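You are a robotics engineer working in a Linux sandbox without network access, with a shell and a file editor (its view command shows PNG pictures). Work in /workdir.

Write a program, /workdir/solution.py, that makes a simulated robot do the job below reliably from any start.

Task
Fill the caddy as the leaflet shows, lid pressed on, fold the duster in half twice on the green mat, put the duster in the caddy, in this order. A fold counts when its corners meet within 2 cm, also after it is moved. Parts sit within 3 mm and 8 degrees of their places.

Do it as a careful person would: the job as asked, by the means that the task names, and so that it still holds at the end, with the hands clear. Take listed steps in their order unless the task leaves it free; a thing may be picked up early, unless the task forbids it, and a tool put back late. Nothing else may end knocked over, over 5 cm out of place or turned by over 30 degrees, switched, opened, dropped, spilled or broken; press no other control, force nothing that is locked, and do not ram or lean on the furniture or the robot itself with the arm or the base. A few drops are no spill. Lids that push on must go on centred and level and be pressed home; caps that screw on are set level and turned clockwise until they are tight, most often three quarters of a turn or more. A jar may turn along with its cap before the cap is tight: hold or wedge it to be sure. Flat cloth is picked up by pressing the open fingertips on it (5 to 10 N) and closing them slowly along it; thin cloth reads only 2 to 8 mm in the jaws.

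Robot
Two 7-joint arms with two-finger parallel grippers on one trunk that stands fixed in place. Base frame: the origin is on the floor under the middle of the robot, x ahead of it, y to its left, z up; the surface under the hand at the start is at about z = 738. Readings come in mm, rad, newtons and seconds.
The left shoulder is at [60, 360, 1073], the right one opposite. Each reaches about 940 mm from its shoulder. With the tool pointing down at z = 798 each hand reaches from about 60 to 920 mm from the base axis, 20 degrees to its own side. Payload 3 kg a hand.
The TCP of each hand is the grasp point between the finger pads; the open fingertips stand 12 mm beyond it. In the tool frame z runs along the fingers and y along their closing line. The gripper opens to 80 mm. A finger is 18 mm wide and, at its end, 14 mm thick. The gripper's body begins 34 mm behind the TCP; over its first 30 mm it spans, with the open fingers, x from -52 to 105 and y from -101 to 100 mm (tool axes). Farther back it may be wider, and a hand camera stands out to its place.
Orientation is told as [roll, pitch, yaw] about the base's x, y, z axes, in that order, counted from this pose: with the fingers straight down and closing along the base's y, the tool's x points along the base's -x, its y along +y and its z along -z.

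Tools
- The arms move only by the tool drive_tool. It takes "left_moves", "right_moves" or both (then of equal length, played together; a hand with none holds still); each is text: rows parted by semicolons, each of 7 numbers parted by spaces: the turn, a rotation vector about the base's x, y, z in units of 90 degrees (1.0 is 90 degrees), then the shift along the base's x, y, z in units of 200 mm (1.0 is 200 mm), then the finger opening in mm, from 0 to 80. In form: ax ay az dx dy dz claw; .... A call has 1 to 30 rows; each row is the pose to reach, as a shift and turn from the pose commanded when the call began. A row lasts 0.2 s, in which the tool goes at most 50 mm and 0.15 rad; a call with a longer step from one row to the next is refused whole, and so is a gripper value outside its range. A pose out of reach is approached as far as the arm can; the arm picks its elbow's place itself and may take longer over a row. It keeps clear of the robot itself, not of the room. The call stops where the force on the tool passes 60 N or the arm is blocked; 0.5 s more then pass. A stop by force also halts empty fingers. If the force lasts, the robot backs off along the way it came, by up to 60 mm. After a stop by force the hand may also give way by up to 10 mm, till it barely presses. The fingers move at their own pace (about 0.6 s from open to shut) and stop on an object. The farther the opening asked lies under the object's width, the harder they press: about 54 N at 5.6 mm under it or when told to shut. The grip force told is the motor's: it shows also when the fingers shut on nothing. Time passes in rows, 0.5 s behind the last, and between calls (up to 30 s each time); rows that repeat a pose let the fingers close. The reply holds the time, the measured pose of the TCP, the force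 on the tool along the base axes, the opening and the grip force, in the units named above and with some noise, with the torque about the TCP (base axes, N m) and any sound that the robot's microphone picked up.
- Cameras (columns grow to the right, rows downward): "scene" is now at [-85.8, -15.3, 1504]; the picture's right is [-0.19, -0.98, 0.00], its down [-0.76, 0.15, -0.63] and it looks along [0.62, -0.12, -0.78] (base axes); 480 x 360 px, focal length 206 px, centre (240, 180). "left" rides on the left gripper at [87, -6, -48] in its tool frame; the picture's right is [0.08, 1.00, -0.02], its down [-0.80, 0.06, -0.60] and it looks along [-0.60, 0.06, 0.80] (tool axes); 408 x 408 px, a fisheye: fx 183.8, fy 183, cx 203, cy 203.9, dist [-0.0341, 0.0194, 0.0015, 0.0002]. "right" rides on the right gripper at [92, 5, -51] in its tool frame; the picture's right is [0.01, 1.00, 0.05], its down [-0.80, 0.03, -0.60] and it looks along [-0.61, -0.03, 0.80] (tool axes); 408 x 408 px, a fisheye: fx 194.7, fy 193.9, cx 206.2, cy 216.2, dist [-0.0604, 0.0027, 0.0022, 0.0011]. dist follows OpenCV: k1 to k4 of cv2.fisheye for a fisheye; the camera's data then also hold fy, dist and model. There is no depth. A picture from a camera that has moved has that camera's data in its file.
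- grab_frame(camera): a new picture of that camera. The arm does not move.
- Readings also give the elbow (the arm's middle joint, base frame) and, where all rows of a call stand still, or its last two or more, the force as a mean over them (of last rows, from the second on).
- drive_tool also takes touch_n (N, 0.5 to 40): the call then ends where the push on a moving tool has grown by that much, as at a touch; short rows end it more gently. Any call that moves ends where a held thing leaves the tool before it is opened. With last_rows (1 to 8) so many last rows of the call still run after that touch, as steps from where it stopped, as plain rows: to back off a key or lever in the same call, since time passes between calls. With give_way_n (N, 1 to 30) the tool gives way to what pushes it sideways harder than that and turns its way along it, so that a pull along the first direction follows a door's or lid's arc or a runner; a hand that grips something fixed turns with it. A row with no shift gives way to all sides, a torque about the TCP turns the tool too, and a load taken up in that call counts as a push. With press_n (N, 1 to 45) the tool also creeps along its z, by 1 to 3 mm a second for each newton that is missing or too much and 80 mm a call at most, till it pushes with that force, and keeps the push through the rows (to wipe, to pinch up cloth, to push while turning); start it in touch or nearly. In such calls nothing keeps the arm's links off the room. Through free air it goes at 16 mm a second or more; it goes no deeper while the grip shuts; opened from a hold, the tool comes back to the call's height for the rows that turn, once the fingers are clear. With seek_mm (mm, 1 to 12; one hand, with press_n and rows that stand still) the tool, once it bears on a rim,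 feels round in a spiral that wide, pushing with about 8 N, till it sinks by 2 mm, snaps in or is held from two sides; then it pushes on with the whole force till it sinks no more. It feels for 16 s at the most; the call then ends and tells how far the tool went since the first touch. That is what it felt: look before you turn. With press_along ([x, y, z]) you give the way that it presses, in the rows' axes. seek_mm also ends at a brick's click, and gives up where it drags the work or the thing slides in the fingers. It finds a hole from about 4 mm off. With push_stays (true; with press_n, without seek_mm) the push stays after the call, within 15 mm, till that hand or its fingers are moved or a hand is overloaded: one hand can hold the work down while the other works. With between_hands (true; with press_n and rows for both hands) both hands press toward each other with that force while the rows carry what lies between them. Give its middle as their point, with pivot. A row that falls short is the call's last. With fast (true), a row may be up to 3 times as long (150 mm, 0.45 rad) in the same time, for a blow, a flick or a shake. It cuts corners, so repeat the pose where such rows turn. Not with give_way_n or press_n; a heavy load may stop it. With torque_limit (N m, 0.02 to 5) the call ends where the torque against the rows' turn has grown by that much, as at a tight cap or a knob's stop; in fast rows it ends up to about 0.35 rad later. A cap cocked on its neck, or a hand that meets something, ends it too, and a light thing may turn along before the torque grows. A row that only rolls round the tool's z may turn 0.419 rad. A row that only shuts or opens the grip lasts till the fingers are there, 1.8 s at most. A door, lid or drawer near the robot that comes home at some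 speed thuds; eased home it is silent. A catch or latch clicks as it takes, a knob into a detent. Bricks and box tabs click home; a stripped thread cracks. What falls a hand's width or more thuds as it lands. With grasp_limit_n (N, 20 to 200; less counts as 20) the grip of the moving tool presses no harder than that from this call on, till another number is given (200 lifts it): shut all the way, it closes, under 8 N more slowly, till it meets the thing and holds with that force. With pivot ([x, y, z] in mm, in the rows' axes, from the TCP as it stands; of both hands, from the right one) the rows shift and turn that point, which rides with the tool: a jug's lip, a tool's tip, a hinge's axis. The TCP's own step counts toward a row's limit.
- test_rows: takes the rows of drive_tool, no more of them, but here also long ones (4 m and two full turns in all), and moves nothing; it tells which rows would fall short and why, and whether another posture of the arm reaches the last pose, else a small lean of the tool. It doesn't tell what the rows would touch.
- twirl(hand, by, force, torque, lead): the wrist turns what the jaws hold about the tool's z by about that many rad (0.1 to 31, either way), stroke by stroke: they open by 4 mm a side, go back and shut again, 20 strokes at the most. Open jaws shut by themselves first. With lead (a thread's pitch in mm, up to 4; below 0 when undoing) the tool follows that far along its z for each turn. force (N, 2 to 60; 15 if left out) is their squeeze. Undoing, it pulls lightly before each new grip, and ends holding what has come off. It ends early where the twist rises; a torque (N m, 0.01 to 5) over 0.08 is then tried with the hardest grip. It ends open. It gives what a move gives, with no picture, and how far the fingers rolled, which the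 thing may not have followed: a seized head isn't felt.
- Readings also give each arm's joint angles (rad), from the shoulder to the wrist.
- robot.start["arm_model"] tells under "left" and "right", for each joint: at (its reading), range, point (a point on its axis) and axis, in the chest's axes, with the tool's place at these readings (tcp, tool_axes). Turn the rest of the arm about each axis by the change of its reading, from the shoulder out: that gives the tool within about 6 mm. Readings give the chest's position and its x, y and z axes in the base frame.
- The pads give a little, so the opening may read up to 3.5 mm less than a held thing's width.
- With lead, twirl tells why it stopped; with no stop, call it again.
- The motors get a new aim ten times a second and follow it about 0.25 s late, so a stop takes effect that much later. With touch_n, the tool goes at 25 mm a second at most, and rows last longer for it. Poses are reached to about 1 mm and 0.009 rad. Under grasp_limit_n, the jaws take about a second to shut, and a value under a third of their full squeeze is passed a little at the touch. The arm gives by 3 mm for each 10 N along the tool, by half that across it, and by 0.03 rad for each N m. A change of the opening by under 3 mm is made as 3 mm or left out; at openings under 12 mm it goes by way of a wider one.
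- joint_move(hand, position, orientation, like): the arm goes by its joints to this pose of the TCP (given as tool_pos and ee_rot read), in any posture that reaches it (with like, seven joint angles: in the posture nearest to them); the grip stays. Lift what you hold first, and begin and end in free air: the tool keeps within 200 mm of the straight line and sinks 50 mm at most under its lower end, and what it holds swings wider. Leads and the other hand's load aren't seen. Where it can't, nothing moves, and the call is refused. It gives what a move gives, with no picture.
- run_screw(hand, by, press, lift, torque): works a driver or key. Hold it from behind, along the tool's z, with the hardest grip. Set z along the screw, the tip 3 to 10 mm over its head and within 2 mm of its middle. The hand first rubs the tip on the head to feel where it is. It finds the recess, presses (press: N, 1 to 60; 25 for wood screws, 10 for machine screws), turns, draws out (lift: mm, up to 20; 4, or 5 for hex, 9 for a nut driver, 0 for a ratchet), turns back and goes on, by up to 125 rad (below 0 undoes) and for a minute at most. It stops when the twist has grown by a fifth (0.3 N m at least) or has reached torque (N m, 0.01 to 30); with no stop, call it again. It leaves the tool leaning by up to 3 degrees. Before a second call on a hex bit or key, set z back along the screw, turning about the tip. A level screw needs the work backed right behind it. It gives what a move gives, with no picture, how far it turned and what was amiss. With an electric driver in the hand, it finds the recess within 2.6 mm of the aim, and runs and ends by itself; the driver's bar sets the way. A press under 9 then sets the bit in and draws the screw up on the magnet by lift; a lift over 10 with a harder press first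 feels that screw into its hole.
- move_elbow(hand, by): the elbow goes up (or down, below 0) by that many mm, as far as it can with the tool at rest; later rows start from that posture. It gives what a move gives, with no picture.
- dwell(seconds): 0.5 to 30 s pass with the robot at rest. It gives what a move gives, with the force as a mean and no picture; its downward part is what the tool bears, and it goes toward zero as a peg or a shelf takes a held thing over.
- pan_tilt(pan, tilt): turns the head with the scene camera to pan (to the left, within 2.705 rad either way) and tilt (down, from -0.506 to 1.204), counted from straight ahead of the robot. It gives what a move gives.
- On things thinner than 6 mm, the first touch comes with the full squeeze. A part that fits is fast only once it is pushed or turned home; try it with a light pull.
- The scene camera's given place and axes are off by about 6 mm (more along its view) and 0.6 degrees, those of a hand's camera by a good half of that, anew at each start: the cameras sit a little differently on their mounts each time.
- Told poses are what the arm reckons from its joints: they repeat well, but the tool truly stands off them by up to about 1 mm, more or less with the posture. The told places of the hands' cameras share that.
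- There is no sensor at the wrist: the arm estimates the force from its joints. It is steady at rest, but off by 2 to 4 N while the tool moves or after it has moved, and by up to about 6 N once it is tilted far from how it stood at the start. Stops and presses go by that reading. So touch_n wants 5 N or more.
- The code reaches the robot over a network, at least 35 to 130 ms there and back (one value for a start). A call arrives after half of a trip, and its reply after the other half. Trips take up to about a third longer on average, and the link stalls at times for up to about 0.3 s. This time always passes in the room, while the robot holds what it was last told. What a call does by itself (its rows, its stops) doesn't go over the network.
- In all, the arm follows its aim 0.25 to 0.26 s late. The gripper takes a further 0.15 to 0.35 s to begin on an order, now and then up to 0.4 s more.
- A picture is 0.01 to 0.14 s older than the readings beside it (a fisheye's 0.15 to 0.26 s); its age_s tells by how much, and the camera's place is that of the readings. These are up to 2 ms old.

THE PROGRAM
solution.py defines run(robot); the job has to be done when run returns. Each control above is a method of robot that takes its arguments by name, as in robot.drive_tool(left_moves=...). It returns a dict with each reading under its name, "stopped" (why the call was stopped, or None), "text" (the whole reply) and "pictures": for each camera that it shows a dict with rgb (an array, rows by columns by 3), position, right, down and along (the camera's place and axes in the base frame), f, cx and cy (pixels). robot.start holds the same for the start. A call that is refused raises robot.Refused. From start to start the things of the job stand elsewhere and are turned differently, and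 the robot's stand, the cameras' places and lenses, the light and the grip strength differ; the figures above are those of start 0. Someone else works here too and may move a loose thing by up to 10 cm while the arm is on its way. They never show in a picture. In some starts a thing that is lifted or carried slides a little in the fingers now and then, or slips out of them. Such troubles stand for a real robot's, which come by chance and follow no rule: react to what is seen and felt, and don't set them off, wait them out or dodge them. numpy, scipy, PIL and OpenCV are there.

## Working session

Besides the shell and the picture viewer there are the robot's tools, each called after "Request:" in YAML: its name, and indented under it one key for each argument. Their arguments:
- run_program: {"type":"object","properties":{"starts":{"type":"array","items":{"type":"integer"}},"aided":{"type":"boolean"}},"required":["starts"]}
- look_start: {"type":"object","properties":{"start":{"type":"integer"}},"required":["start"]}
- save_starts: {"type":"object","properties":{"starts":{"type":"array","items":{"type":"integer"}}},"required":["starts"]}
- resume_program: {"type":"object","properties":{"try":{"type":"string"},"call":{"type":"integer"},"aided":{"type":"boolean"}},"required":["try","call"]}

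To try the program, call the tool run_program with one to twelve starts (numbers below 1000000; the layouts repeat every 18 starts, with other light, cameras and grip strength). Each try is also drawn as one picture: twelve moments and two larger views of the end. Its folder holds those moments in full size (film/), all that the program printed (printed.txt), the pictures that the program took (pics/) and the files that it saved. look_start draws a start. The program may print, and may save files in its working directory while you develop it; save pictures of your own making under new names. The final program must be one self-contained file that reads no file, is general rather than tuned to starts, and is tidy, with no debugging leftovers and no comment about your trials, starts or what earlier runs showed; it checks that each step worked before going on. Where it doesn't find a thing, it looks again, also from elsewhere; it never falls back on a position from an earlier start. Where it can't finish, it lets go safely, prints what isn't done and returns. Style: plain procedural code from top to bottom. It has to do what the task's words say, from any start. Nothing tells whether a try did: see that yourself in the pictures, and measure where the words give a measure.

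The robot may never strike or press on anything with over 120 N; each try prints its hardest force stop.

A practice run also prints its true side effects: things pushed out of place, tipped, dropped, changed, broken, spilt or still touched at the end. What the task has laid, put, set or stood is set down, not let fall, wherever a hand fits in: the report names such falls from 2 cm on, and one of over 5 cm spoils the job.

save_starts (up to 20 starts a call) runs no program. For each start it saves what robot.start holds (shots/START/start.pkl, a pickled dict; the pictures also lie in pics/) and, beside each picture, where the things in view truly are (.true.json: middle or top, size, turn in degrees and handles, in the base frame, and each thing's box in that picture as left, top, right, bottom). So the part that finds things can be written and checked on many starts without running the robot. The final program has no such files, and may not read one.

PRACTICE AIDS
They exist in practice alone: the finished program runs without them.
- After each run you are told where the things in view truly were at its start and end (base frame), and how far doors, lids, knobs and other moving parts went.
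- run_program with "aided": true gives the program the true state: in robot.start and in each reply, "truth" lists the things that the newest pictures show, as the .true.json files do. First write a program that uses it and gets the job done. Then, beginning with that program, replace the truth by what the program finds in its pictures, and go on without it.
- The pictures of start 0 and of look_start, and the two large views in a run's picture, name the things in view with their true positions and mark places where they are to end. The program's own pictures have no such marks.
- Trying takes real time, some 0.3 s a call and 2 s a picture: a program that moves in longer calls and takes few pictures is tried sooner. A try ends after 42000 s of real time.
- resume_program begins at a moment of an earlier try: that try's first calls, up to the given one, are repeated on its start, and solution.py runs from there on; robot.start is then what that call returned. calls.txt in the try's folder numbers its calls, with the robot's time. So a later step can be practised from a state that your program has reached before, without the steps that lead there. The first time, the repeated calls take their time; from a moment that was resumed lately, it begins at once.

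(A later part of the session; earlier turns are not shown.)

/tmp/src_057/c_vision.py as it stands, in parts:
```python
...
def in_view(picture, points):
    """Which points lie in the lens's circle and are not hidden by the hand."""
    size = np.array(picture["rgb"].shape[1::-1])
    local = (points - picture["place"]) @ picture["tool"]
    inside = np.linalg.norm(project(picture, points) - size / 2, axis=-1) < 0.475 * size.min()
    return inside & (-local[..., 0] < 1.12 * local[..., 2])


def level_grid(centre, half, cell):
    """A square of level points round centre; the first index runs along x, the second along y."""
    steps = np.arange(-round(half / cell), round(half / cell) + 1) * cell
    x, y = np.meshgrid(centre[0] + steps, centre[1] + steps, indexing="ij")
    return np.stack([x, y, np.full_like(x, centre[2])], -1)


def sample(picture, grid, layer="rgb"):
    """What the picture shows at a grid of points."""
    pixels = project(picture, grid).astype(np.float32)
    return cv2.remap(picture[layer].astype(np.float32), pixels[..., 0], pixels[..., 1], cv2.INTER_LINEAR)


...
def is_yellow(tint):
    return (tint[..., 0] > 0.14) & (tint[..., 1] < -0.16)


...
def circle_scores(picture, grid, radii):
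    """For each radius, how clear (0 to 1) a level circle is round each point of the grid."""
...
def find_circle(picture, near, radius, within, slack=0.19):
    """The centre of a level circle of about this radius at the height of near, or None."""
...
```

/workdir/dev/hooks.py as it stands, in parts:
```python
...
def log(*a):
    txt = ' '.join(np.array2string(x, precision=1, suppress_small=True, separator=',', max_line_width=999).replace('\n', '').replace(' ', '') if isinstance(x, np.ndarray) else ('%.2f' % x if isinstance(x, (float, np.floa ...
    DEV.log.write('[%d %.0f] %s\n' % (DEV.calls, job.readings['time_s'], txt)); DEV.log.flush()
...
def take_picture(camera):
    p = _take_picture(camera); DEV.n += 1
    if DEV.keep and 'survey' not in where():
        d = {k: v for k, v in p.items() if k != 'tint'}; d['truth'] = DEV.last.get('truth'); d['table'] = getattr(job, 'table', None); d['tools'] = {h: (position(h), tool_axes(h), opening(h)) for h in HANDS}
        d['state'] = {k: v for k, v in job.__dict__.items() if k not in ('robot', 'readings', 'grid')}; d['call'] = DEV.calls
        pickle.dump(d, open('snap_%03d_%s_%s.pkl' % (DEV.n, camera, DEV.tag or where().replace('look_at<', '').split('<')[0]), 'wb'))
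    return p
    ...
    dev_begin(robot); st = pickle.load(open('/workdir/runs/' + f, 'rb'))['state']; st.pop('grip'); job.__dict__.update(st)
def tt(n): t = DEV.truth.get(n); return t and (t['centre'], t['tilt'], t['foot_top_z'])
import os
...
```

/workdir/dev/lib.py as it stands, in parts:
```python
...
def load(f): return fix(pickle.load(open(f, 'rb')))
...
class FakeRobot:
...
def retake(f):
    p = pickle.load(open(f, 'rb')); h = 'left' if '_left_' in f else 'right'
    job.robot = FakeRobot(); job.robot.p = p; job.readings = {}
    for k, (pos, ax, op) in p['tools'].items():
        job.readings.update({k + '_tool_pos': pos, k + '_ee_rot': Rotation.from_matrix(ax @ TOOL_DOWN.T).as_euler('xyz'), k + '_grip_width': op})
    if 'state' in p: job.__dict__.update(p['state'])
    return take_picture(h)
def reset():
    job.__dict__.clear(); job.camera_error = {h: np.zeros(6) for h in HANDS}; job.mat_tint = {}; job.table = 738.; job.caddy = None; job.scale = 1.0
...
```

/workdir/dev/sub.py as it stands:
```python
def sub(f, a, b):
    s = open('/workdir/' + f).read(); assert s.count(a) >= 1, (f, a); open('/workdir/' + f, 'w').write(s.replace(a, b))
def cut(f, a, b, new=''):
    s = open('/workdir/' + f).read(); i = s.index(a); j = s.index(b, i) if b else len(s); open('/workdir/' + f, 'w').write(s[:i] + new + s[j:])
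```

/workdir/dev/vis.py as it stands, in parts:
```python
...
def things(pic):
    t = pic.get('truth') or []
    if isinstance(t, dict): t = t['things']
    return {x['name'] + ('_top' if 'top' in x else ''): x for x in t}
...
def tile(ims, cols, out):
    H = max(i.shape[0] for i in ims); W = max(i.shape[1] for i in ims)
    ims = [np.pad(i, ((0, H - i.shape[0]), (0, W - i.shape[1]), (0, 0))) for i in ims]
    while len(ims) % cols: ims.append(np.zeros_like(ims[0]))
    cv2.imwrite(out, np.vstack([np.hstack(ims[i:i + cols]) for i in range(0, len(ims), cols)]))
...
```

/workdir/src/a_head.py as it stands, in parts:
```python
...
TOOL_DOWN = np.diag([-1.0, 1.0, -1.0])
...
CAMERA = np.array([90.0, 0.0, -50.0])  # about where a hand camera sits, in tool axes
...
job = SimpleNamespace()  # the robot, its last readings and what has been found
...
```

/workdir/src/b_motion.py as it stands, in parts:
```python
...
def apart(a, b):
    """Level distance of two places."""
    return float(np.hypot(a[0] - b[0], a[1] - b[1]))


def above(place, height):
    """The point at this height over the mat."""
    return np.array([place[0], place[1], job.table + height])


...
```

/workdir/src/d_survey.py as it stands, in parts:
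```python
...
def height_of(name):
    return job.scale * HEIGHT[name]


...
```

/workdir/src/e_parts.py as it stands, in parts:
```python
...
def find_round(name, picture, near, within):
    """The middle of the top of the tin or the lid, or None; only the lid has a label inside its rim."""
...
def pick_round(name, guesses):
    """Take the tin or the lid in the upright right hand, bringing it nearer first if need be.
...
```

View /tmp/a.png

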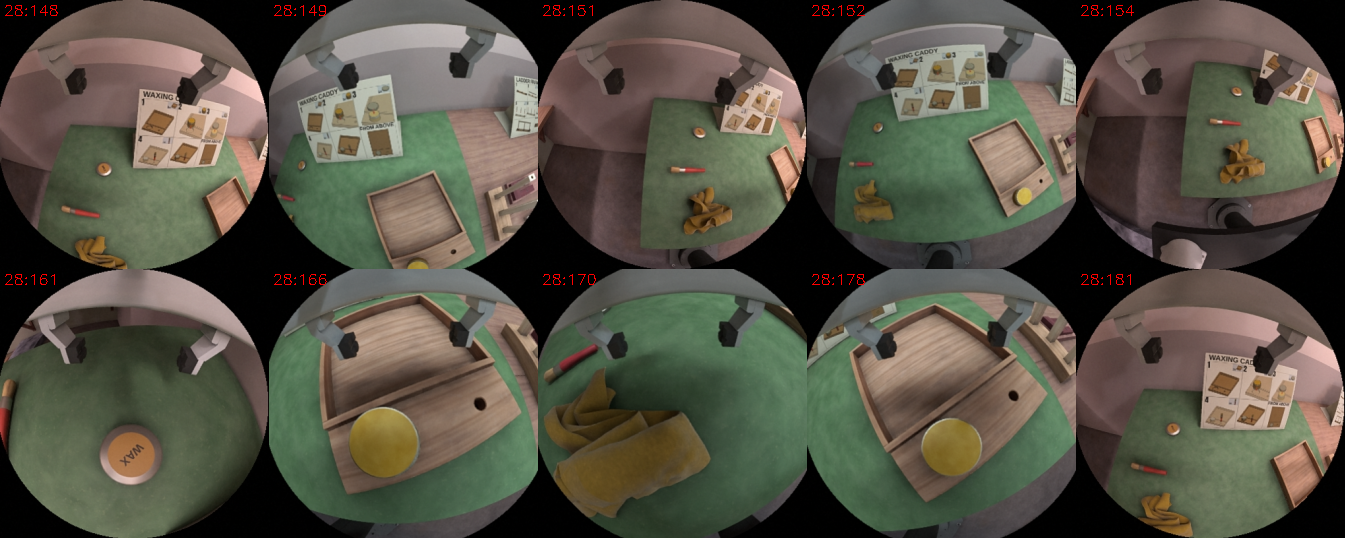

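```bash
cd /workdir && cat >> dev/lib.py <<'E'
def from_png(run, n):
    f = glob.glob(f'/workdir/runs/{run}/pics/{n:03d}_*.png')[0]; h = 'left' if 'left' in f else 'right'
    p = json.load(open(f[:-3] + 'json')); p['rgb'] = cv2.imread(f)[..., ::-1].copy()
    job.__dict__.update(pickle.load(open(sorted(glob.glob(f'/workdir/runs/{run}/snap*.pkl'))[0], 'rb'))['state'])
    ax = np.array([p['right'], p['down'], p['along']]).T @ np.array([[0, 1, 0], [-0.8, 0, -0.6], [-0.6, 0, 0.8]])
    job.robot = FakeRobot(); job.robot.p = p
    job.readings = {h + '_tool_pos': np.array(p['position']) - ax @ CAMERA, h + '_ee_rot': Rotation.from_matrix(ax @ TOOL_DOWN.T).as_euler('xyz')}
    return take_picture(h)
E
cat > /tmp/t.py <<'E'
exec(open('/workdir/dev/lib.py').read())
p=from_png('062_start28',161); top=above((799,179),height_of('lid')); print(job.scale, job.mat_tint)
g=level_grid(top,42,0.5); R=np.arange(15,31,1.0); s=circle_scores(p,g,R*job.scale)*(np.linalg.norm(g-top,axis=-1)<=8); print((s.max((1,2))*100).astype(int))
f=find_circle(p,top,27*job.scale,40); print(f); print(np.median(sample(p,level_grid(top,12,1),'tint').reshape(-1,2),0))
E
python /tmp/t.py
```

```text
Traceback (most recent call last):
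  File "/tmp/t.py", line 2, in <module>
    p=from_png('062_start28',161); top=above((799,179),height_of('lid')); print(job.scale, job.mat_tint)
  File "<string>", line 38, in from_png
IndexError: list index out of range
```

```bash
cd /workdir && python - <<'E'
exec(open('/workdir/dev/sub.py').read())
sub('dev/lib.py',"    job.__dict__.update(pickle.load(open(sorted(glob.glob(f'/workdir/runs/{run}/snap*.pkl'))[0], 'rb'))['state'])\n","    for g in sorted(glob.glob(f'/workdir/runs/{run}/snap*.pkl'))[:1]: job.__dict__.update(pickle.load(open(g, 'rb'))['state'])\n")
E
sed -i "s/^p=from_png/reset(); job.table=751; from_png('062_start28',148); p=from_png/" /tmp/t.py; python /tmp/t.py
```

```text
1.0 {'left': array([-0.11, -0.26], dtype=float32)}
[31 29 30 33 36 46 80 85 56 45 55 58 49 69 82 70]
[800.77 171.82 762.  ]
[ 0.47 -0.2 ]
```

```bash
cd /workdir && cat > /tmp/t.py <<'E'
exec(open('/workdir/dev/lib.py').read())
def ink(p,top):
    g=sample(p,level_grid(top,12,1))[...,0]; return round(np.percentile(g,6)/np.median(g),2)
res={'tin':[],'lid':[]}
for f in sorted(glob.glob('runs/*/snap_*_tin.pkl')+glob.glob('runs/*/snap_*_lid.pkl')+glob.glob('runs/03[79]*/snap_*pick_round.pkl')):
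    try: p=load(f)
    except Exception as e: continue
    T=vis.things(p)
    for n,k in (('tin','wax tin'),('lid','tin lid')):
        if k not in T: continue
        t=T[k]; top=np.array([*t['centre'][:2],t['foot_top_z'][1]])
        if n=='tin' and 'tin lid' in T and apart(T['tin lid']['centre'],top)<100: continue
        if np.linalg.norm(top-p['place'])<170: res[n].append(float(ink(p,top)))
for n in res: print(n,len(res[n]),sorted(res[n])[:5],sorted(res[n])[-5:])
ims=[]
reset(); job.table=735; from_png('062_start25',87)
L=[(from_png('062_start25',n),above((506,-261),40)) for n in (100,128)]
print(os.popen("grep -n . runs/057_start16/log.txt | cut -c1-100 | head -5; ls runs/057_start16/pics/*.png | xargs -n1 basename | sed -n 24,40p | tr '\n' ' '").read())
for p,near in L:
    g=level_grid(near,70,0.5); t=sample(p,g,'tint'); ims+= [sample(p,g)[...,::-1].astype(np.uint8)]+[np.repeat(np.clip(v*255,0,255).astype(np.uint8)[...,None],3,2) for v in (-t[...,1],is_yellow(t))]
    print(np.percentile(-t[...,1],[50,80,90,96,99]))
vis.tile(ims,6,'/tmp/a.png')
E
python /tmp/t.py
```

```text
tin 83 [0.7699999809265137, 0.8199999928474426, 0.8299999833106995, 0.8299999833106995, 0.8399999737739563] [0.9700000286102295, 0.9700000286102295, 0.9800000190734863, 0.9800000190734863, 0.9800000190734863]
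lid 88 [0.47999998927116394, 0.49000000953674316, 0.5, 0.5099999904632568, 0.5099999904632568] [0.7099999785423279, 0.7400000095367432, 0.7400000095367432, 0.7400000095367432, 0.75]
1:[27 33] SHORT in_reach<travel_to_best<calibrate_camera right hand would fall short: row 25 (row 25
2:[39 51] calib 10 [-4.1,-0.9,-1.3] [-0.1,-0.2,0.2] 1.86
3:[66 81] STOP arrive<travel<travel_to_best stopped in row 18 (right hand): the held thing left the 
4:[66 85] SETBACK seat_tin stopped in row 18 (right hand): the held thing left the tool; the command
5:[94 121] SETBACK seat_tin the tin was not found
063_left.png 064_right.png 070_right.png 086_left.png 087_right.png 090_left.png 091_right.png 093_left.png 094_right.png 100_right.png 106_right.png 110_right.png 119_left.png 120_right.png 122_left.png 123_right.png 125_left.png 
[0.17 0.21 0.28 0.54 0.95]
[0.17 0.21 0.26 0.7  1.  ]/tmp/t.py:3: RuntimeWarning: invalid value encountered in scalar divide
  g=sample(p,level_grid(top,12,1))[...,0]; return round(np.percentile(g,6)/np.median(g),2)
```

View /tmp/a.png

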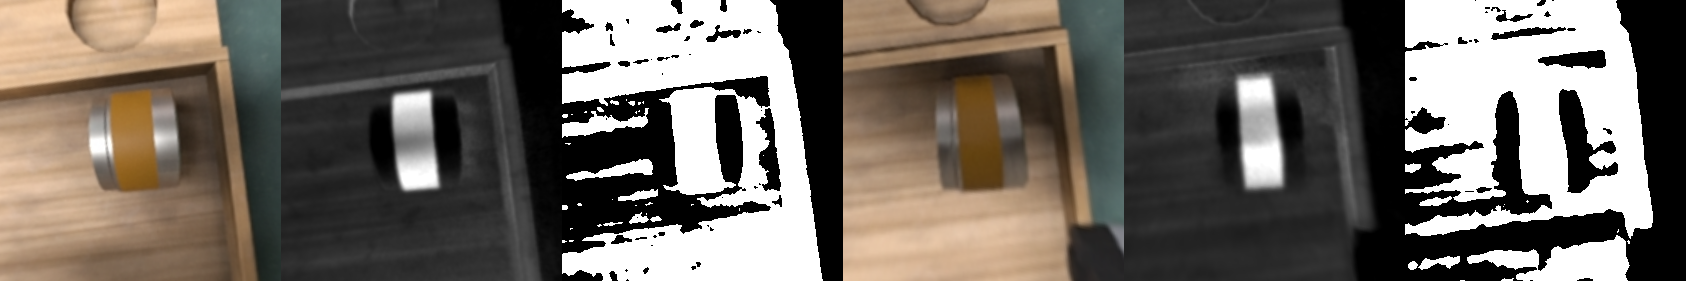

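```bash
cd /workdir && cat > /tmp/t.py <<'E'
exec(open('/workdir/dev/lib.py').read())
reset(); job.table=751; job.scale=1.06
n=int(sorted(glob.glob('runs/062_start28/pics/*left.png'))[0].split('/')[-1][:3]) or int(sorted(glob.glob('runs/062_start28/pics/*left.png'))[1].split('/')[-1][:3])
from_png('062_start28',n); p=from_png('062_start28',161); top=above((800,172),height_of('lid')); print(n,job.mat_tint, find_round('lid',p,top,40))
print(find_circle(p,top,27*job.scale,40), find_circle(p,top,19.2*job.scale,5,.1), np.median(sample(p,level_grid(top,12,1),'tint').reshape(-1,2),0))
res={'tin':[],'lid':[]}
for f in sorted(glob.glob('runs/03[579]*/snap_*_tin.pkl')+glob.glob('runs/03[79]*/snap_*pick_round.pkl')):
    p=retake(f); T=vis.things(p)
    for n,k in (('tin','wax tin'),('lid','tin lid')):
        if k not in T: continue
        t=T[k]; top=np.array([*t['centre'][:2],t['foot_top_z'][1]])
        if n=='tin' and 'tin lid' in T and apart(T['tin lid']['centre'],top)<100: continue
        if np.linalg.norm(top-p['place'])<150 and in_view(p,top): res[n].append(np.median(sample(p,level_grid(top,12,1),'tint').reshape(-1,2),0))
for n in res: print(n,np.percentile(res[n],[0,10,50,90,100],axis=0).T)
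E
python /tmp/t.py
```

```text
3 {'left': array([-0.11, -0.26], dtype=float32)} None
[800.42 171.59 762.66] [800.71 171.79 762.66] [ 0.46 -0.16]
tin [[ 0.27  0.33  0.45  0.53  0.58]
 [-0.83 -0.69 -0.49 -0.37 -0.23]]
lid [[ 0.36  0.41  0.5   0.59  0.68]
 [-1.13 -0.69 -0.45 -0.31 -0.24]]
```

```bash
cd /workdir && ls src dev && wc -l src/*.py && cat src/a_head.py src/b_motion.py
```

```text
dev:
base0.py
build.sh
crop.py
heaps.txt
hooks.py
layouts.pkl
lib.py
maps.py
masks.py
old_cloth_060.py
pics.py
plans.py
queue.txt
sheet.py
sub.py
summ.py
vis.py
x_cloth.py
x_collect.py
x_full.py
x_parts.py
x_try.py

src:
a_head.py
b_motion.py
c_vision.py
d_survey.py
e_parts.py
f_cloth.py
f_fold.py
g_main.py
   43 src/a_head.py
  177 src/b_motion.py
  108 src/c_vision.py
  237 src/d_survey.py
  348 src/e_parts.py
  232 src/f_cloth.py
   98 src/f_fold.py
   47 src/g_main.py
 1290 total
"""Fill the waxing caddy, fold the duster in half twice and lay it in the caddy.

Lengths are in mm, angles in degrees and places in the base frame.
"""
from types import SimpleNamespace

import cv2
import numpy as np
from scipy import ndimage
from scipy.optimize import least_squares
from scipy.spatial import cKDTree
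from scipy.spatial.transform import Rotation

HANDS = ("left", "right")
SIDE = {"left": 1, "right": -1}
SHOULDER = {hand: np.array([60.0, 360.0 * SIDE[hand], 1073.0]) for hand in HANDS}
TOOL_DOWN = np.diag([-1.0, 1.0, -1.0])
UP = np.array([0.0, 0.0, 1.0])
TIP = 12.0  # fingertips beyond the TCP
CAMERA = np.array([90.0, 0.0, -50.0])  # about where a hand camera sits, in tool axes
BETWEEN_HANDS = (520.0, -60.0)  # a place that both hands reach with ease
PINCH = 44.0  # finger opening from which cloth is pinched up
LAYERS = {1: 0.7, 2: 3.0, 4: 4.7}  # least opening of fingers that hold so many layers of the duster
MIDDLE = 180.0  # how far behind the table's edge the middle of the duster lies while it is worked on
CELL = 3.0  # mesh of the map of the work place
TALL = 290.0  # height assumed for bulky things that are no part of the job

# Usual sizes of the things; the true ones differ by a factor that is measured.
RADIUS = {"tin": 26.3, "lid": 27.0, "label": 19.2, "recess": 27.0, "hole": 7.6}
HEIGHT = {"tin": 39.0, "lid": 11.0, "closed tin": 43.0, "brush": 20.0, "duster": 45.0,
          "block": 20.0, "wall": 29.0, "tray": 5.5, "recess": 11.3, "hole": 2.0}
CADDY_SIZE = (280.0, 210.0)
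IN_CADDY = {"recess": (-105.0, 43.0), "hole": (-105.0, -54.2), "tray": (35.0, 0.0)}  # ahead, to the left
BRUSH_LENGTH, HANDLE_LENGTH = 118.7, 74.0
DUSTER = 290.0

job = SimpleNamespace()  # the robot, its last readings and what has been found


class Setback(Exception):
    """An attempt at a step went wrong."""


# ---------------------------------------------------------------- geometry

def unit(vector):
    return vector / max(np.linalg.norm(vector), 1e-9)


def heading(angle):
    """The level unit vector at this bearing."""
    return np.array([np.cos(np.radians(angle)), np.sin(np.radians(angle)), 0.0])


def bearing(vector):
    return np.degrees(np.arctan2(vector[1], vector[0]))


def wrap(angle):
    return (angle + 180.0) % 360.0 - 180.0


def apart(a, b):
    """Level distance of two places."""
    return float(np.hypot(a[0] - b[0], a[1] - b[1]))


def above(place, height):
    """The point at this height over the mat."""
    return np.array([place[0], place[1], job.table + height])


def turned(axis, angle):
    return Rotation.from_rotvec(np.radians(angle) * unit(axis)).as_matrix()


def facing(yaw, pitch=0.0, roll=0.0):
    """Tool axes; the hand camera looks along yaw, and a positive pitch raises it."""
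    return Rotation.from_euler("xyz", [roll, pitch, yaw], degrees=True).as_matrix() @ TOOL_DOWN


def tilt_and_yaw(hand, point, axes):
    """Split tool axes into a level rotation vector and a yaw within the wrist's range."""
    swing = np.cross(-UP, axes[:, 2])
    tilt = unit(swing) * np.arctan2(np.linalg.norm(swing), -axes[2, 2])
    yaw = bearing(Rotation.from_rotvec(-tilt).apply(-axes[:, 0]))
    middle = bearing(point - SHOULDER[hand]) - 45 * SIDE[hand]
    return tilt, middle + wrap(yaw - middle)


def wrist_twist(hand, point, axes):
    """How far the last joint stands from the middle of its range."""
    middle = bearing(point - SHOULDER[hand]) - 45 * SIDE[hand]
    return tilt_and_yaw(hand, point, axes)[1] - middle


def reach_left(hand, point, axes):
    """Reach to spare at this pose; below zero the arm can't take it."""
    to_wrist = point - 207 * axes[:, 2] - SHOULDER[hand]
    along = to_wrist @ axes[:, 2]
    stretch = np.hypot(along, np.linalg.norm(to_wrist - along * axes[:, 2]) - 88)
    return min(720 - stretch, (stretch - 140) / 3, 2 * (155 - abs(wrist_twist(hand, point, axes))))


# ---------------------------------------------------------------- motion

def position(hand):
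    return np.array(job.readings[hand + "_tool_pos"], float)


def tool_axes(hand):
    return Rotation.from_euler("xyz", job.readings[hand + "_ee_rot"]).as_matrix() @ TOOL_DOWN


def force(hand):
    return np.array(job.readings[hand + "_wrist_force"], float)


def opening(hand):
    return float(job.readings[hand + "_grip_width"])


def row_texts(poses):
    """{hand: [(point, axes, grip), ...]} in the form that drive_tool takes."""
    texts = {}
    for hand, rows in poses.items():
        lines, last = [], np.zeros(3)
        for point, axes, grip in rows:
            turn = Rotation.from_matrix(axes @ tool_axes(hand).T).as_rotvec()
            last = turn if np.linalg.norm(turn - last) < np.pi else turn - 2 * np.pi * unit(turn)
            numbers = [*last / (np.pi / 2), *(point - position(hand)) / 200, grip]
            lines.append(" ".join(f"{number:.5f}" for number in numbers))
        texts[hand + "_moves"] = "; ".join(lines)
    return texts


def drive(poses, **options):
    """Play {hand: [(point, axes, grip), ...]}, one pose a row; tell why it stopped early."""
    for first in range(0, len(next(iter(poses.values()))), 30):
        part = {hand: rows[first:first + 30] for hand, rows in poses.items()}
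        job.readings.update(job.robot.drive_tool(**row_texts(part), **options))
        job.grip.update({hand: rows[-1][2] for hand, rows in part.items()})
        if job.readings["stopped"]:
            break
    return job.readings["stopped"]


def rows_through(stops, step=35.0, grip=None):
    """Rows along straight lines from the present poses through stops, each {hand: (point, axes)}."""
    poses = {hand: [] for hand in stops[0]}
    last = {hand: (position(hand), *tilt_and_yaw(hand, position(hand), tool_axes(hand))) for hand in poses}
    for stop in stops:
        goal = {hand: (point, *tilt_and_yaw(hand, point, axes)) for hand, (point, axes) in stop.items()}
        count = 1
        for hand in poses:
            way, tilt, yaw = (np.linalg.norm(new - old) for new, old in zip(goal[hand], last[hand]))
            count = max(count, int(np.ceil(max(way / step, (tilt + np.radians(yaw)) / 0.125))))
        for hand in poses:
            for share in np.arange(1, count + 1) / count:
                point, tilt, yaw = (old + share * (new - old) for new, old in zip(goal[hand], last[hand]))
                axes = Rotation.from_rotvec(tilt).as_matrix() @ facing(yaw)
                poses[hand].append((point, axes, job.grip[hand] if grip is None else grip))
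        last = goal
    return poses


def move(*stops, step=35.0, hold=0, grip=None, **options):
    poses = rows_through(stops, step, grip)
    return drive({hand: rows + rows[-1:] * hold for hand, rows in poses.items()}, **options)


def arrive(*stops, **options):
    """Move through the stops, and make sure that the hands got to the last one."""
    def miss():
        return max(np.linalg.norm(position(hand) - point) for hand, (point, _) in stops[-1].items())

    stopped = move(*stops, **options)
    if not stopped and miss() > 5:
        stopped = move(stops[-1], **options)
    if stopped or miss() > 10:
        raise Setback(stopped or "a hand did not get to its place")


def in_reach(*stops):
    """Whether the arms can follow the way through these stops."""
    poses = {hand: rows[::-(1 + len(rows) // 30)][::-1] for hand, rows in rows_through(stops).items()}
    return "fall short" not in job.robot.test_rows(**row_texts(poses))["text"]


def go(hand, point, axes=None, **options):
    return move({hand: (point, tool_axes(hand) if axes is None else axes)}, **options)


def go_exactly(hand, point, axes):
    """Go to a pose and take out what is left of the error."""
    stopped = go(hand, point, axes, hold=1, step=25)
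    if not stopped and np.linalg.norm(position(hand) - point) > 0.4:
        stopped = go(hand, point, axes, hold=1)
    return stopped


def shift(hands, offset, **options):
    return move({hand: (position(hand) + offset, tool_axes(hand)) for hand in hands}, **options)


def work_fingers(hands, grips, **options):
    """Stand still while the fingers go through these openings."""
    return drive({hand: [(position(hand), tool_axes(hand), grip) for grip in grips] for hand in hands}, **options)


def touch_down(hand, depth, push=6):
    """Lower the tool until it bears on something; tell whether it did."""
    return bool(go(hand, position(hand) - depth * UP, step=max(3.0, depth / 29), touch_n=push))


def press_down(hand, push):
    """Push slowly on what lies under the tool until it bears this force; tell whether it did."""
    return bool(go(hand, position(hand) - (8 + 0.7 * push) * UP, step=1.5, touch_n=push))
```

```bash
cd /workdir && cat src/c_vision.py
```

```text
# ---------------------------------------------------------------- pictures

def take_picture(hand):
    """A picture from a hand camera, with its place, its axes and its tint against the mat's."""
    picture = dict(job.robot.grab_frame(camera=hand)["pictures"][hand])
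    picture["tool"] = tool_axes(hand)
    picture.update(corrected_camera(picture, job.camera_error[hand]))
    shade = np.log(cv2.GaussianBlur(picture["rgb"].astype(np.float32), (0, 0), 0.7) + 8)
    picture["tint"] = shade[..., [0, 2]] - shade[..., [1]]
    if hand not in job.mat_tint:
        grid = level_grid(above(position(hand), 0), 350, 8)
        tints = sample(picture, grid, "tint")[in_view(picture, grid) & (sample(picture, grid)[..., 1] > 35)]
        greenness = -tints[:, 0] - 0.3 * tints[:, 1]
        job.mat_tint[hand] = np.median(tints[greenness > np.percentile(greenness, 92) - 0.08], axis=0)
    picture["tint"] -= job.mat_tint[hand]
    return picture


def corrected_camera(picture, error):
    """The camera's place and axes after a shift and a turn (rad), both in tool axes."""
    axes = np.array([picture["right"], picture["down"], picture["along"]], float)
    return {"place": np.array(picture["position"], float) + picture["tool"] @ error[:3],
            "axes": Rotation.from_rotvec(picture["tool"] @ error[3:]).apply(axes)}


def project(picture, points):
    """Pixels (column, row) of points."""
    local = (points - picture["place"]) @ picture["axes"].T
    radius = np.hypot(local[..., 0], local[..., 1]) + 1e-9
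    angle = np.minimum(np.arctan2(radius, local[..., 2]), 1.5)
    scale = angle * np.polyval([*picture["dist"][::-1], 1.0], angle ** 2) / radius
    return local[..., :2] * scale[..., None] * [picture["f"], picture["fy"]] + [picture["cx"], picture["cy"]]


def in_view(picture, points):
    """Which points lie in the lens's circle and are not hidden by the hand."""
    size = np.array(picture["rgb"].shape[1::-1])
    local = (points - picture["place"]) @ picture["tool"]
    inside = np.linalg.norm(project(picture, points) - size / 2, axis=-1) < 0.475 * size.min()
    return inside & (-local[..., 0] < 1.12 * local[..., 2])


def level_grid(centre, half, cell):
    """A square of level points round centre; the first index runs along x, the second along y."""
    steps = np.arange(-round(half / cell), round(half / cell) + 1) * cell
    x, y = np.meshgrid(centre[0] + steps, centre[1] + steps, indexing="ij")
    return np.stack([x, y, np.full_like(x, centre[2])], -1)


def sample(picture, grid, layer="rgb"):
    """What the picture shows at a grid of points."""
    pixels = project(picture, grid).astype(np.float32)
    return cv2.remap(picture[layer].astype(np.float32), pixels[..., 0], pixels[..., 1], cv2.INTER_LINEAR)


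def is_mat(tint):
    return (tint[..., 0] < 0.09) & (np.abs(tint[..., 1]) < 0.16)


def is_yellow(tint):
    return (tint[..., 0] > 0.14) & (tint[..., 1] < -0.16)


def redness(tint):
    return tint[..., 0] + 0.8 * np.minimum(tint[..., 1], 0)


def largest_patch(mask):
    labels, count = ndimage.label(mask)
    return labels == 1 + np.bincount(labels.ravel())[1:].argmax() if count else mask


def peak(score):
    return np.unravel_index(score.argmax(), score.shape)


def correlate(image, kernel):
    return cv2.filter2D(image.astype(np.float32), -1, kernel.astype(np.float32))


def circle_scores(picture, grid, radii):
    """For each radius, how clear (0 to 1) a level circle is round each point of the grid."""
    cell = grid[1, 0, 0] - grid[0, 0, 0]
    view = cv2.GaussianBlur(np.log(sample(picture, grid) + 12), (0, 0), max(0.75 / cell, 0.6))
    slope = np.gradient(view, axis=0) + 1j * np.gradient(view, axis=1)
    edges = in_view(picture, grid) * (slope ** 2).sum(-1) / ((np.abs(slope) ** 2).sum(-1) + 0.002 * cell)
    offsets = level_grid(np.zeros(3), max(radii) + 4 * cell, cell) @ [1, 1j, 0]
    scores = []
    for radius in radii:
        ring = np.exp(-((np.abs(offsets) - radius) / max(cell, 0.7)) ** 2)
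        ring = ring / ring.sum() * np.exp(2j * np.angle(offsets))
        scores.append(correlate(edges.real, ring.real) + correlate(edges.imag, ring.imag))
    return np.array(scores)


def find_circle(picture, near, radius, within, slack=0.19):
    """The centre of a level circle of about this radius at the height of near, or None."""
    grid = level_grid(near, within + 1.2 * radius + 4, 0.5)
    scores = circle_scores(picture, grid, np.arange((1 - slack) * radius, (1 + slack) * radius, 0.5))
    scores *= np.linalg.norm(grid - near, axis=-1) <= within
    if scores.max() < 0.55:
        return None
    size, i, j = peak(scores)
    window = np.s_[i - 2:i + 3, j - 2:j + 3]
    weight = np.maximum(scores[size][window] - 0.85 * scores.max(), 0)[..., None]
    return (grid[window] * weight).sum((0, 1)) / weight.sum()
```

```bash
cd /workdir && cat src/d_survey.py src/g_main.py
```

```text
# ---------------------------------------------------------------- the work place

def survey():
    """Look over the whole mat with both hand cameras, from other places each time, and map it."""
    job.surveys += 1
    pictures = []
    unwind()
    move({hand: (above(position(hand), max(position(hand)[2] - job.table, 200)), tool_axes(hand)) for hand in HANDS})
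    for x, y, spread, pitch in ((690, -160, 230, -8), (560, 60, 230, 0), (470, -70, 350, 15)):
        middle = above((x, y), 380) + 30 * heading(110 * job.surveys)
        move({hand: (middle + [0, spread * SIDE[hand], 0], facing(0, pitch)) for hand in HANDS}, step=45, hold=1, grip=80)
        pictures += [take_picture(hand) for hand in HANDS]
    park(*HANDS)
    map_work_place(pictures)
    return pictures


def resting_place(hand):
    return above((470, 50 + 470 * SIDE[hand]), 370)


def park(*hands):
    move({hand: (resting_place(hand), facing(0)) for hand in hands}, step=45)


def unwind():
    """Bring an empty arm whose elbow or wrist has swung round back to the posture that it began in."""
    for hand in HANDS:
        if np.abs(job.readings[hand + "_joint angles"])[[2, 4]].max() > 1.3:
            go(hand, above(position(hand), 370))
            job.readings.update(job.robot.joint_move(hand=hand, position=resting_place(hand).tolist(), orientation=[0, 0, 0],
                                                     like=list(job.robot.start[hand + "_joint angles"])))
            log('unwound', hand, np.array(job.readings[hand + "_joint angles"]))


def open_spot(near, room):
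    """A spot of bare mat near a place, with this much room round it if there is."""
    space = np.minimum(ndimage.distance_transform_edt(job.free) * CELL, room)
    return above(job.grid[peak(space - 0.15 * np.linalg.norm(job.grid - above(near, 0), axis=-1))], 0)


def feel_table():
    """Find the height of the mat by touch."""
    pictures = survey()
    travel("right", above(open_spot(BETWEEN_HANDS, 130), TIP + 35), facing(0), grip=0)
    if not touch_down("right", 75):
        raise Setback("the mat was not felt")
    job.table = position("right")[2] - TIP
    shift(["right"], 110 * UP, grip=80)
    map_work_place(pictures)


def map_work_place(pictures):
    """Find the mat, its free part, the caddy, the duster, the loose parts and what else is in the way."""
    grid = job.grid = level_grid(above((650, -50), 0), 750, CELL)
    views = [(in_view(picture, grid), sample(picture, grid, "tint")) for picture in pictures]
    looks = np.maximum(sum(seen for seen, _ in views), 1)
    free = sum(seen & is_mat(tint) for seen, tint in views) > 0
    free = job.free = largest_patch(ndimage.binary_opening(free, iterations=2))
    if free.sum() * CELL ** 2 < 350 ** 2:
        raise Setback("the green mat is not in view")
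    corners = cv2.boxPoints(cv2.minAreaRect(grid[free][:, :2].astype(np.float32)))
    job.mat = np.array([above(corner, 0) for corner in corners])
    taken = ~free & (depth_inside(job.mat, grid) > 12) & np.any([seen for seen, _ in views], axis=0)

    if job.caddy is None:
        warmth = np.min([np.where(seen, tint[..., 0], 1) for seen, tint in views], axis=0)
        job.caddy = rough_caddy(grid, free, taken * np.minimum(warmth, 0.4))
    near_mat = ndimage.distance_transform_edt(~free) * CELL < 25
    in_caddy = depth_inside(caddy_outline(), grid) > -15
    likely = taken & (near_mat | in_caddy)
    job.guesses = {}
    for name in ("tin", "lid"):
        level = grid + height_of(name) * UP
        rings = sum(circle_scores(picture, level, [job.scale * RADIUS[name]])[0] for picture in pictures)
        yellow = sum(in_view(picture, level) & is_yellow(sample(picture, level, "tint")) for picture in pictures)
        yellow = np.minimum(ndimage.uniform_filter(yellow / looks, 7), 0.6)
        job.guesses[name] = best_places(grid, likely * yellow * rings / (looks + 0.5))
    level = grid + HEIGHT["brush"] / 2 * UP
    red = sum(in_view(picture, level) * redness(sample(picture, level, "tint")) for picture in pictures) / looks
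    job.guesses["brush"] = best_places(grid, likely * (ndimage.gaussian_filter(red, 1.2) - 0.5 * ndimage.gaussian_filter(red, 8)))

    yellow = sum(seen & is_yellow(tint) for seen, tint in views) / looks > 0.6
    duster = largest_patch(ndimage.binary_opening(ndimage.binary_closing(taken & yellow), iterations=2))
    job.things = {"duster": grid[::2, ::2][duster[::2, ::2]] + HEIGHT["duster"] * UP}
    taken &= ~in_caddy & ~ndimage.binary_dilation(duster, iterations=3)
    bulky = ndimage.binary_opening(taken, iterations=18)
    bulky = ndimage.binary_dilation(bulky, iterations=18, mask=ndimage.binary_opening(taken, iterations=2))
    inward = ndimage.distance_transform_edt(bulky) * CELL
    job.things["others"] = (grid + np.minimum(40 + 3 * inward, TALL)[..., None] * UP)[::3, ::3][bulky[::3, ::3]]
    small = ndimage.binary_opening(taken & ~bulky)
    job.things["parts"] = grid[::2, ::2][small[::2, ::2]] + HEIGHT["tin"] * UP
    sideways = max(job.mat[1] - job.mat[0], job.mat[2] - job.mat[1], key=lambda edge: abs(unit(edge)[1]))
    sideways = sideways * np.sign(sideways @ (job.caddy.centre - job.mat.mean(0)))
    beyond = (grid - job.mat.mean(0) - sideways / 2) @ unit(sideways)
    fence = grid[::4, ::4][((abs(beyond - 62) < 6) & (depth_inside(job.mat, grid) > -70))[::4, ::4]]
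    job.things["beside the mat"] = np.concatenate([fence + height * UP for height in range(20, 221, 40)])


def depth_inside(outline, points):
    """How far points lie inside a convex outline; below zero outside."""
    depths = []
    for corner, following in zip(outline, np.roll(outline, -1, axis=0)):
        normal = unit(np.cross(UP, following - corner))
        depths.append((points - corner) @ normal * np.sign((outline.mean(0) - corner) @ normal))
    return np.min(depths, axis=0)


def rectangle(centre, yaw, length, width):
    return np.array([centre + a * length / 2 * heading(yaw) + b * width / 2 * heading(yaw + 90)
                     for a, b in ((1, 1), (-1, 1), (-1, -1), (1, -1))])


def best_places(grid, score, count=3):
    """The highest peaks of a score, best first."""
    places = []
    for _ in range(count):
        places.append(grid[peak(score)])
        score = np.where(np.linalg.norm(grid - places[-1], axis=-1) < 60, -1, score)
    return places


def rough_caddy(grid, free, warmth):
    """Middle and yaw of the caddy, as the best wood-coloured rectangle of its size with mat round it."""
    offsets = level_grid(np.zeros(3), 230, CELL)
    best = (-np.inf,)
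    for yaw in range(-90, 90, 4):
        depth = depth_inside(rectangle(np.zeros(3), yaw, *CADDY_SIZE), offsets)
        inside, rim = np.clip(depth + 15, 0, 25), np.clip(20 - abs(depth + 20), 0, None)
        score = correlate(free, rim / rim.sum()) + correlate(8 * warmth - 4 * free, inside / inside.sum())
        if score.max() > best[0]:
            best = (score.max(), grid[peak(score)], yaw)
    return SimpleNamespace(centre=best[1], yaw=best[2])


def caddy_outline():
    return rectangle(job.caddy.centre, job.caddy.yaw, *(job.scale * np.array(CADDY_SIZE)))


def caddy_place(name, height=0.0):
    ahead, left = job.scale * np.array(IN_CADDY[name])
    return above(job.caddy.centre + ahead * heading(job.caddy.yaw) + left * heading(job.caddy.yaw + 90), height)


def height_of(name):
    return job.scale * HEIGHT[name]


def forget(place, radius):
    """Take a part off the map of what is in the way."""
    for name in ("parts", "duster"):
        points = job.things[name]
        job.things[name] = points[np.linalg.norm(points[:, :2] - place[:2], axis=1) > radius]


# ---------------------------------------------------------------- keeping clear

def ground(points):
    """Height of the caddy's surface at these places; zero on the mat."""
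    tray = depth_inside(rectangle(caddy_place("tray"), job.caddy.yaw, *[job.scale * CADDY_SIZE[1]] * 2), points)
    return np.select([tray > 9, tray > -3, depth_inside(caddy_outline(), points) > 0],
                     [height_of("tray"), height_of("wall"), height_of("block")], 0.0)


def obstacles():
    """Points on the tops of all things that a hand could meet."""
    grid = level_grid(above(job.caddy.centre, 0), 200, 8).reshape(-1, 3)
    return np.concatenate([(grid + ground(grid)[:, None] * UP)[ground(grid) > 0], *job.things.values(), *job.stowed])


def stow(seat, radius, top):
    """Note that a part stands in the caddy."""
    job.stowed += [level_grid(caddy_place(seat, height), radius, radius / 2).reshape(-1, 3)
                   for height in np.arange(top, 25, -20)]


def hand_boxes(grip, load=None):
    """Fingertips, fingers, body, camera, wrist and load as (low, high) corners in tool axes."""
    return np.array([[[-9, -grip / 2 - 14, -12], [9, grip / 2 + 14, TIP]],
                     [[-13, -grip / 2 - 40, -34], [13, grip / 2 + 40, -12]],
                     [[-45, -101, -120], [40, 101, -34]],
                     [[40, -28, -80], [108, 28, -33]],
                     [[-60, -60, -280], [60, 60, -120]]] + ([load.box] if load else []))


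def clearance(point, axes, boxes, points):
    """Least distance of points from the boxes of a hand at a pose; below zero inside."""
    local = (points - point) @ axes
    local = local[(np.abs(local[:, :2]) < 150).all(1)]
    gaps = np.abs(local[:, None] - boxes.mean(1)) - (boxes[:, 1] - boxes[:, 0]) / 2
    return gaps.max(-1).min(initial=100)


def ranked_poses(hand, choices, grip, load=None):
    """The (point, axes) of choices (point, axes, drawback) that the hand can take, best first."""
    points, boxes, ranked = obstacles(), hand_boxes(grip, load), []
    yaw_now = tilt_and_yaw(hand, position(hand), tool_axes(hand))[1]
    for point, axes, drawback in choices:
        spare = reach_left(hand, point, axes)
        room = clearance(point, axes, boxes, points) if spare > 5 else -np.inf
        if room > -6:
            turn = abs(tilt_and_yaw(hand, point, axes)[1] - yaw_now)
            ranked.append((3 * min(room, 20) + min(spare, 50) - 0.1 * turn - drawback, point, axes))
    return [entry[1:] for entry in sorted(ranked, key=lambda entry: -entry[0])]


def route(hand, point, axes):
    """Stops that lead up, across and down to a pose; a load is carried as low as can be."""
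    load = job.load.get(hand)
    points, boxes = obstacles(), hand_boxes(opening(hand), load)
    ends = [(position(hand), tool_axes(hand)), (point, axes)]
    for rise in (0, 15, 30, 50, 75, 110, 160, 220, 280):
        height = rise + (load.height + 10 if load else 100)
        stops = [{hand: (above(end, max(height, end[2] - job.table)), end_axes)} for end, end_axes in ends]
        across = rows_through(stops)[hand][len(rows_through(stops[:1])[hand]) - 1:]
        if min(clearance(*row[:2], boxes, points) for row in across) > 10:
            break
    return stops + [{hand: (point, axes)}]


def travel(hand, point, axes, **options):
    arrive(*route(hand, point, axes), step=25 if hand in job.load else 40, **options)


def travel_to_best(hand, poses, back=0.0, **options):
    """Go to the first of the poses that the arm can get to, or that far above it; give the pose."""
    for _ in range(10):
        if not poses:
            break
        point, axes = poses[0]
        if in_reach(*route(hand, point + back * UP, axes), {hand: (point, axes)}):
            travel(hand, point + back * UP, axes, **options)
            return point, axes
        poses = sorted(poses[1:], key=lambda pose: np.sum(pose[1] * axes) > 2.85)  # unlike poses first
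    raise Setback(f"a place is out of the {hand} hand's reach")


# ---------------------------------------------------------------- the job

def empty_hands():
    """Put down on the mat whatever is still held, and lift the open hands clear."""
    hanging = [hand for hand in HANDS if hand not in job.load and holds_cloth(hand) and position(hand)[2] > job.table + 18]
    if hanging:
        aside = {hand: (position(hand) - job.edge) @ heading(job.ahead + 90) for hand in hanging}
        move(*({hand: (bench(ahead, aside[hand], height), tool_axes(hand)) for hand in hanging} for ahead, height in ((100, 200), (280, 25))))
    for hand in HANDS:
        if holds(hand):
            try:
                go(hand, above(position(hand), max(position(hand)[2] - job.table + 30, 100)), step=15)
                spot = open_spot(BETWEEN_HANDS, 130)
                choices = [(above(spot, 110), turned(UP, turn) @ job.load[hand].axes, 0) for turn in range(0, 360, 20)]
                travel_to_best(hand, ranked_poses(hand, choices, 80))
                set_down(hand, spot)
            except Setback:
                touch_down(hand, position(hand)[2] - job.table - TIP - 2)
        let_go(hand)
        go(hand, above(position(hand), max(position(hand)[2] - job.table, 200)))


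def persist(step, attempts):
    """Try a step until it has worked."""
    for attempt in range(attempts):
        try:
            return step()
        except (Setback, job.robot.Refused) as setback:
            log('SETBACK', step.__name__, str(setback)[:90])
            empty_hands()
            if attempt == attempts - 1:
                raise


def run(robot):
    vars(job).update(robot=robot, readings=dict(robot.start), grip={hand: 80.0 for hand in HANDS}, load={},
                     camera_error={hand: np.zeros(6) for hand in HANDS}, mat_tint={},
                     table=740.0, scale=1.0, surveys=0, stowed=[])
    steps = [(find_caddy, 3, "find the caddy"), (seat_tin, 7, "seat the tin"), (close_tin, 7, "press the lid on"),
             (stand_brush, 7, "stand the brush"), (fold_duster, 8, "fold the duster"), (stow_duster, 4, "put the duster in the caddy")]
    for done, (step, attempts, _) in enumerate(steps):
        try:
            persist(step, attempts)
        except (Setback, robot.Refused) as setback:
            print(f"Stopped: {setback}. Not done: {', '.join(words for _, _, words in steps[done:])}.")
            return
    print("The caddy is filled and the folded duster lies in it.")
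```

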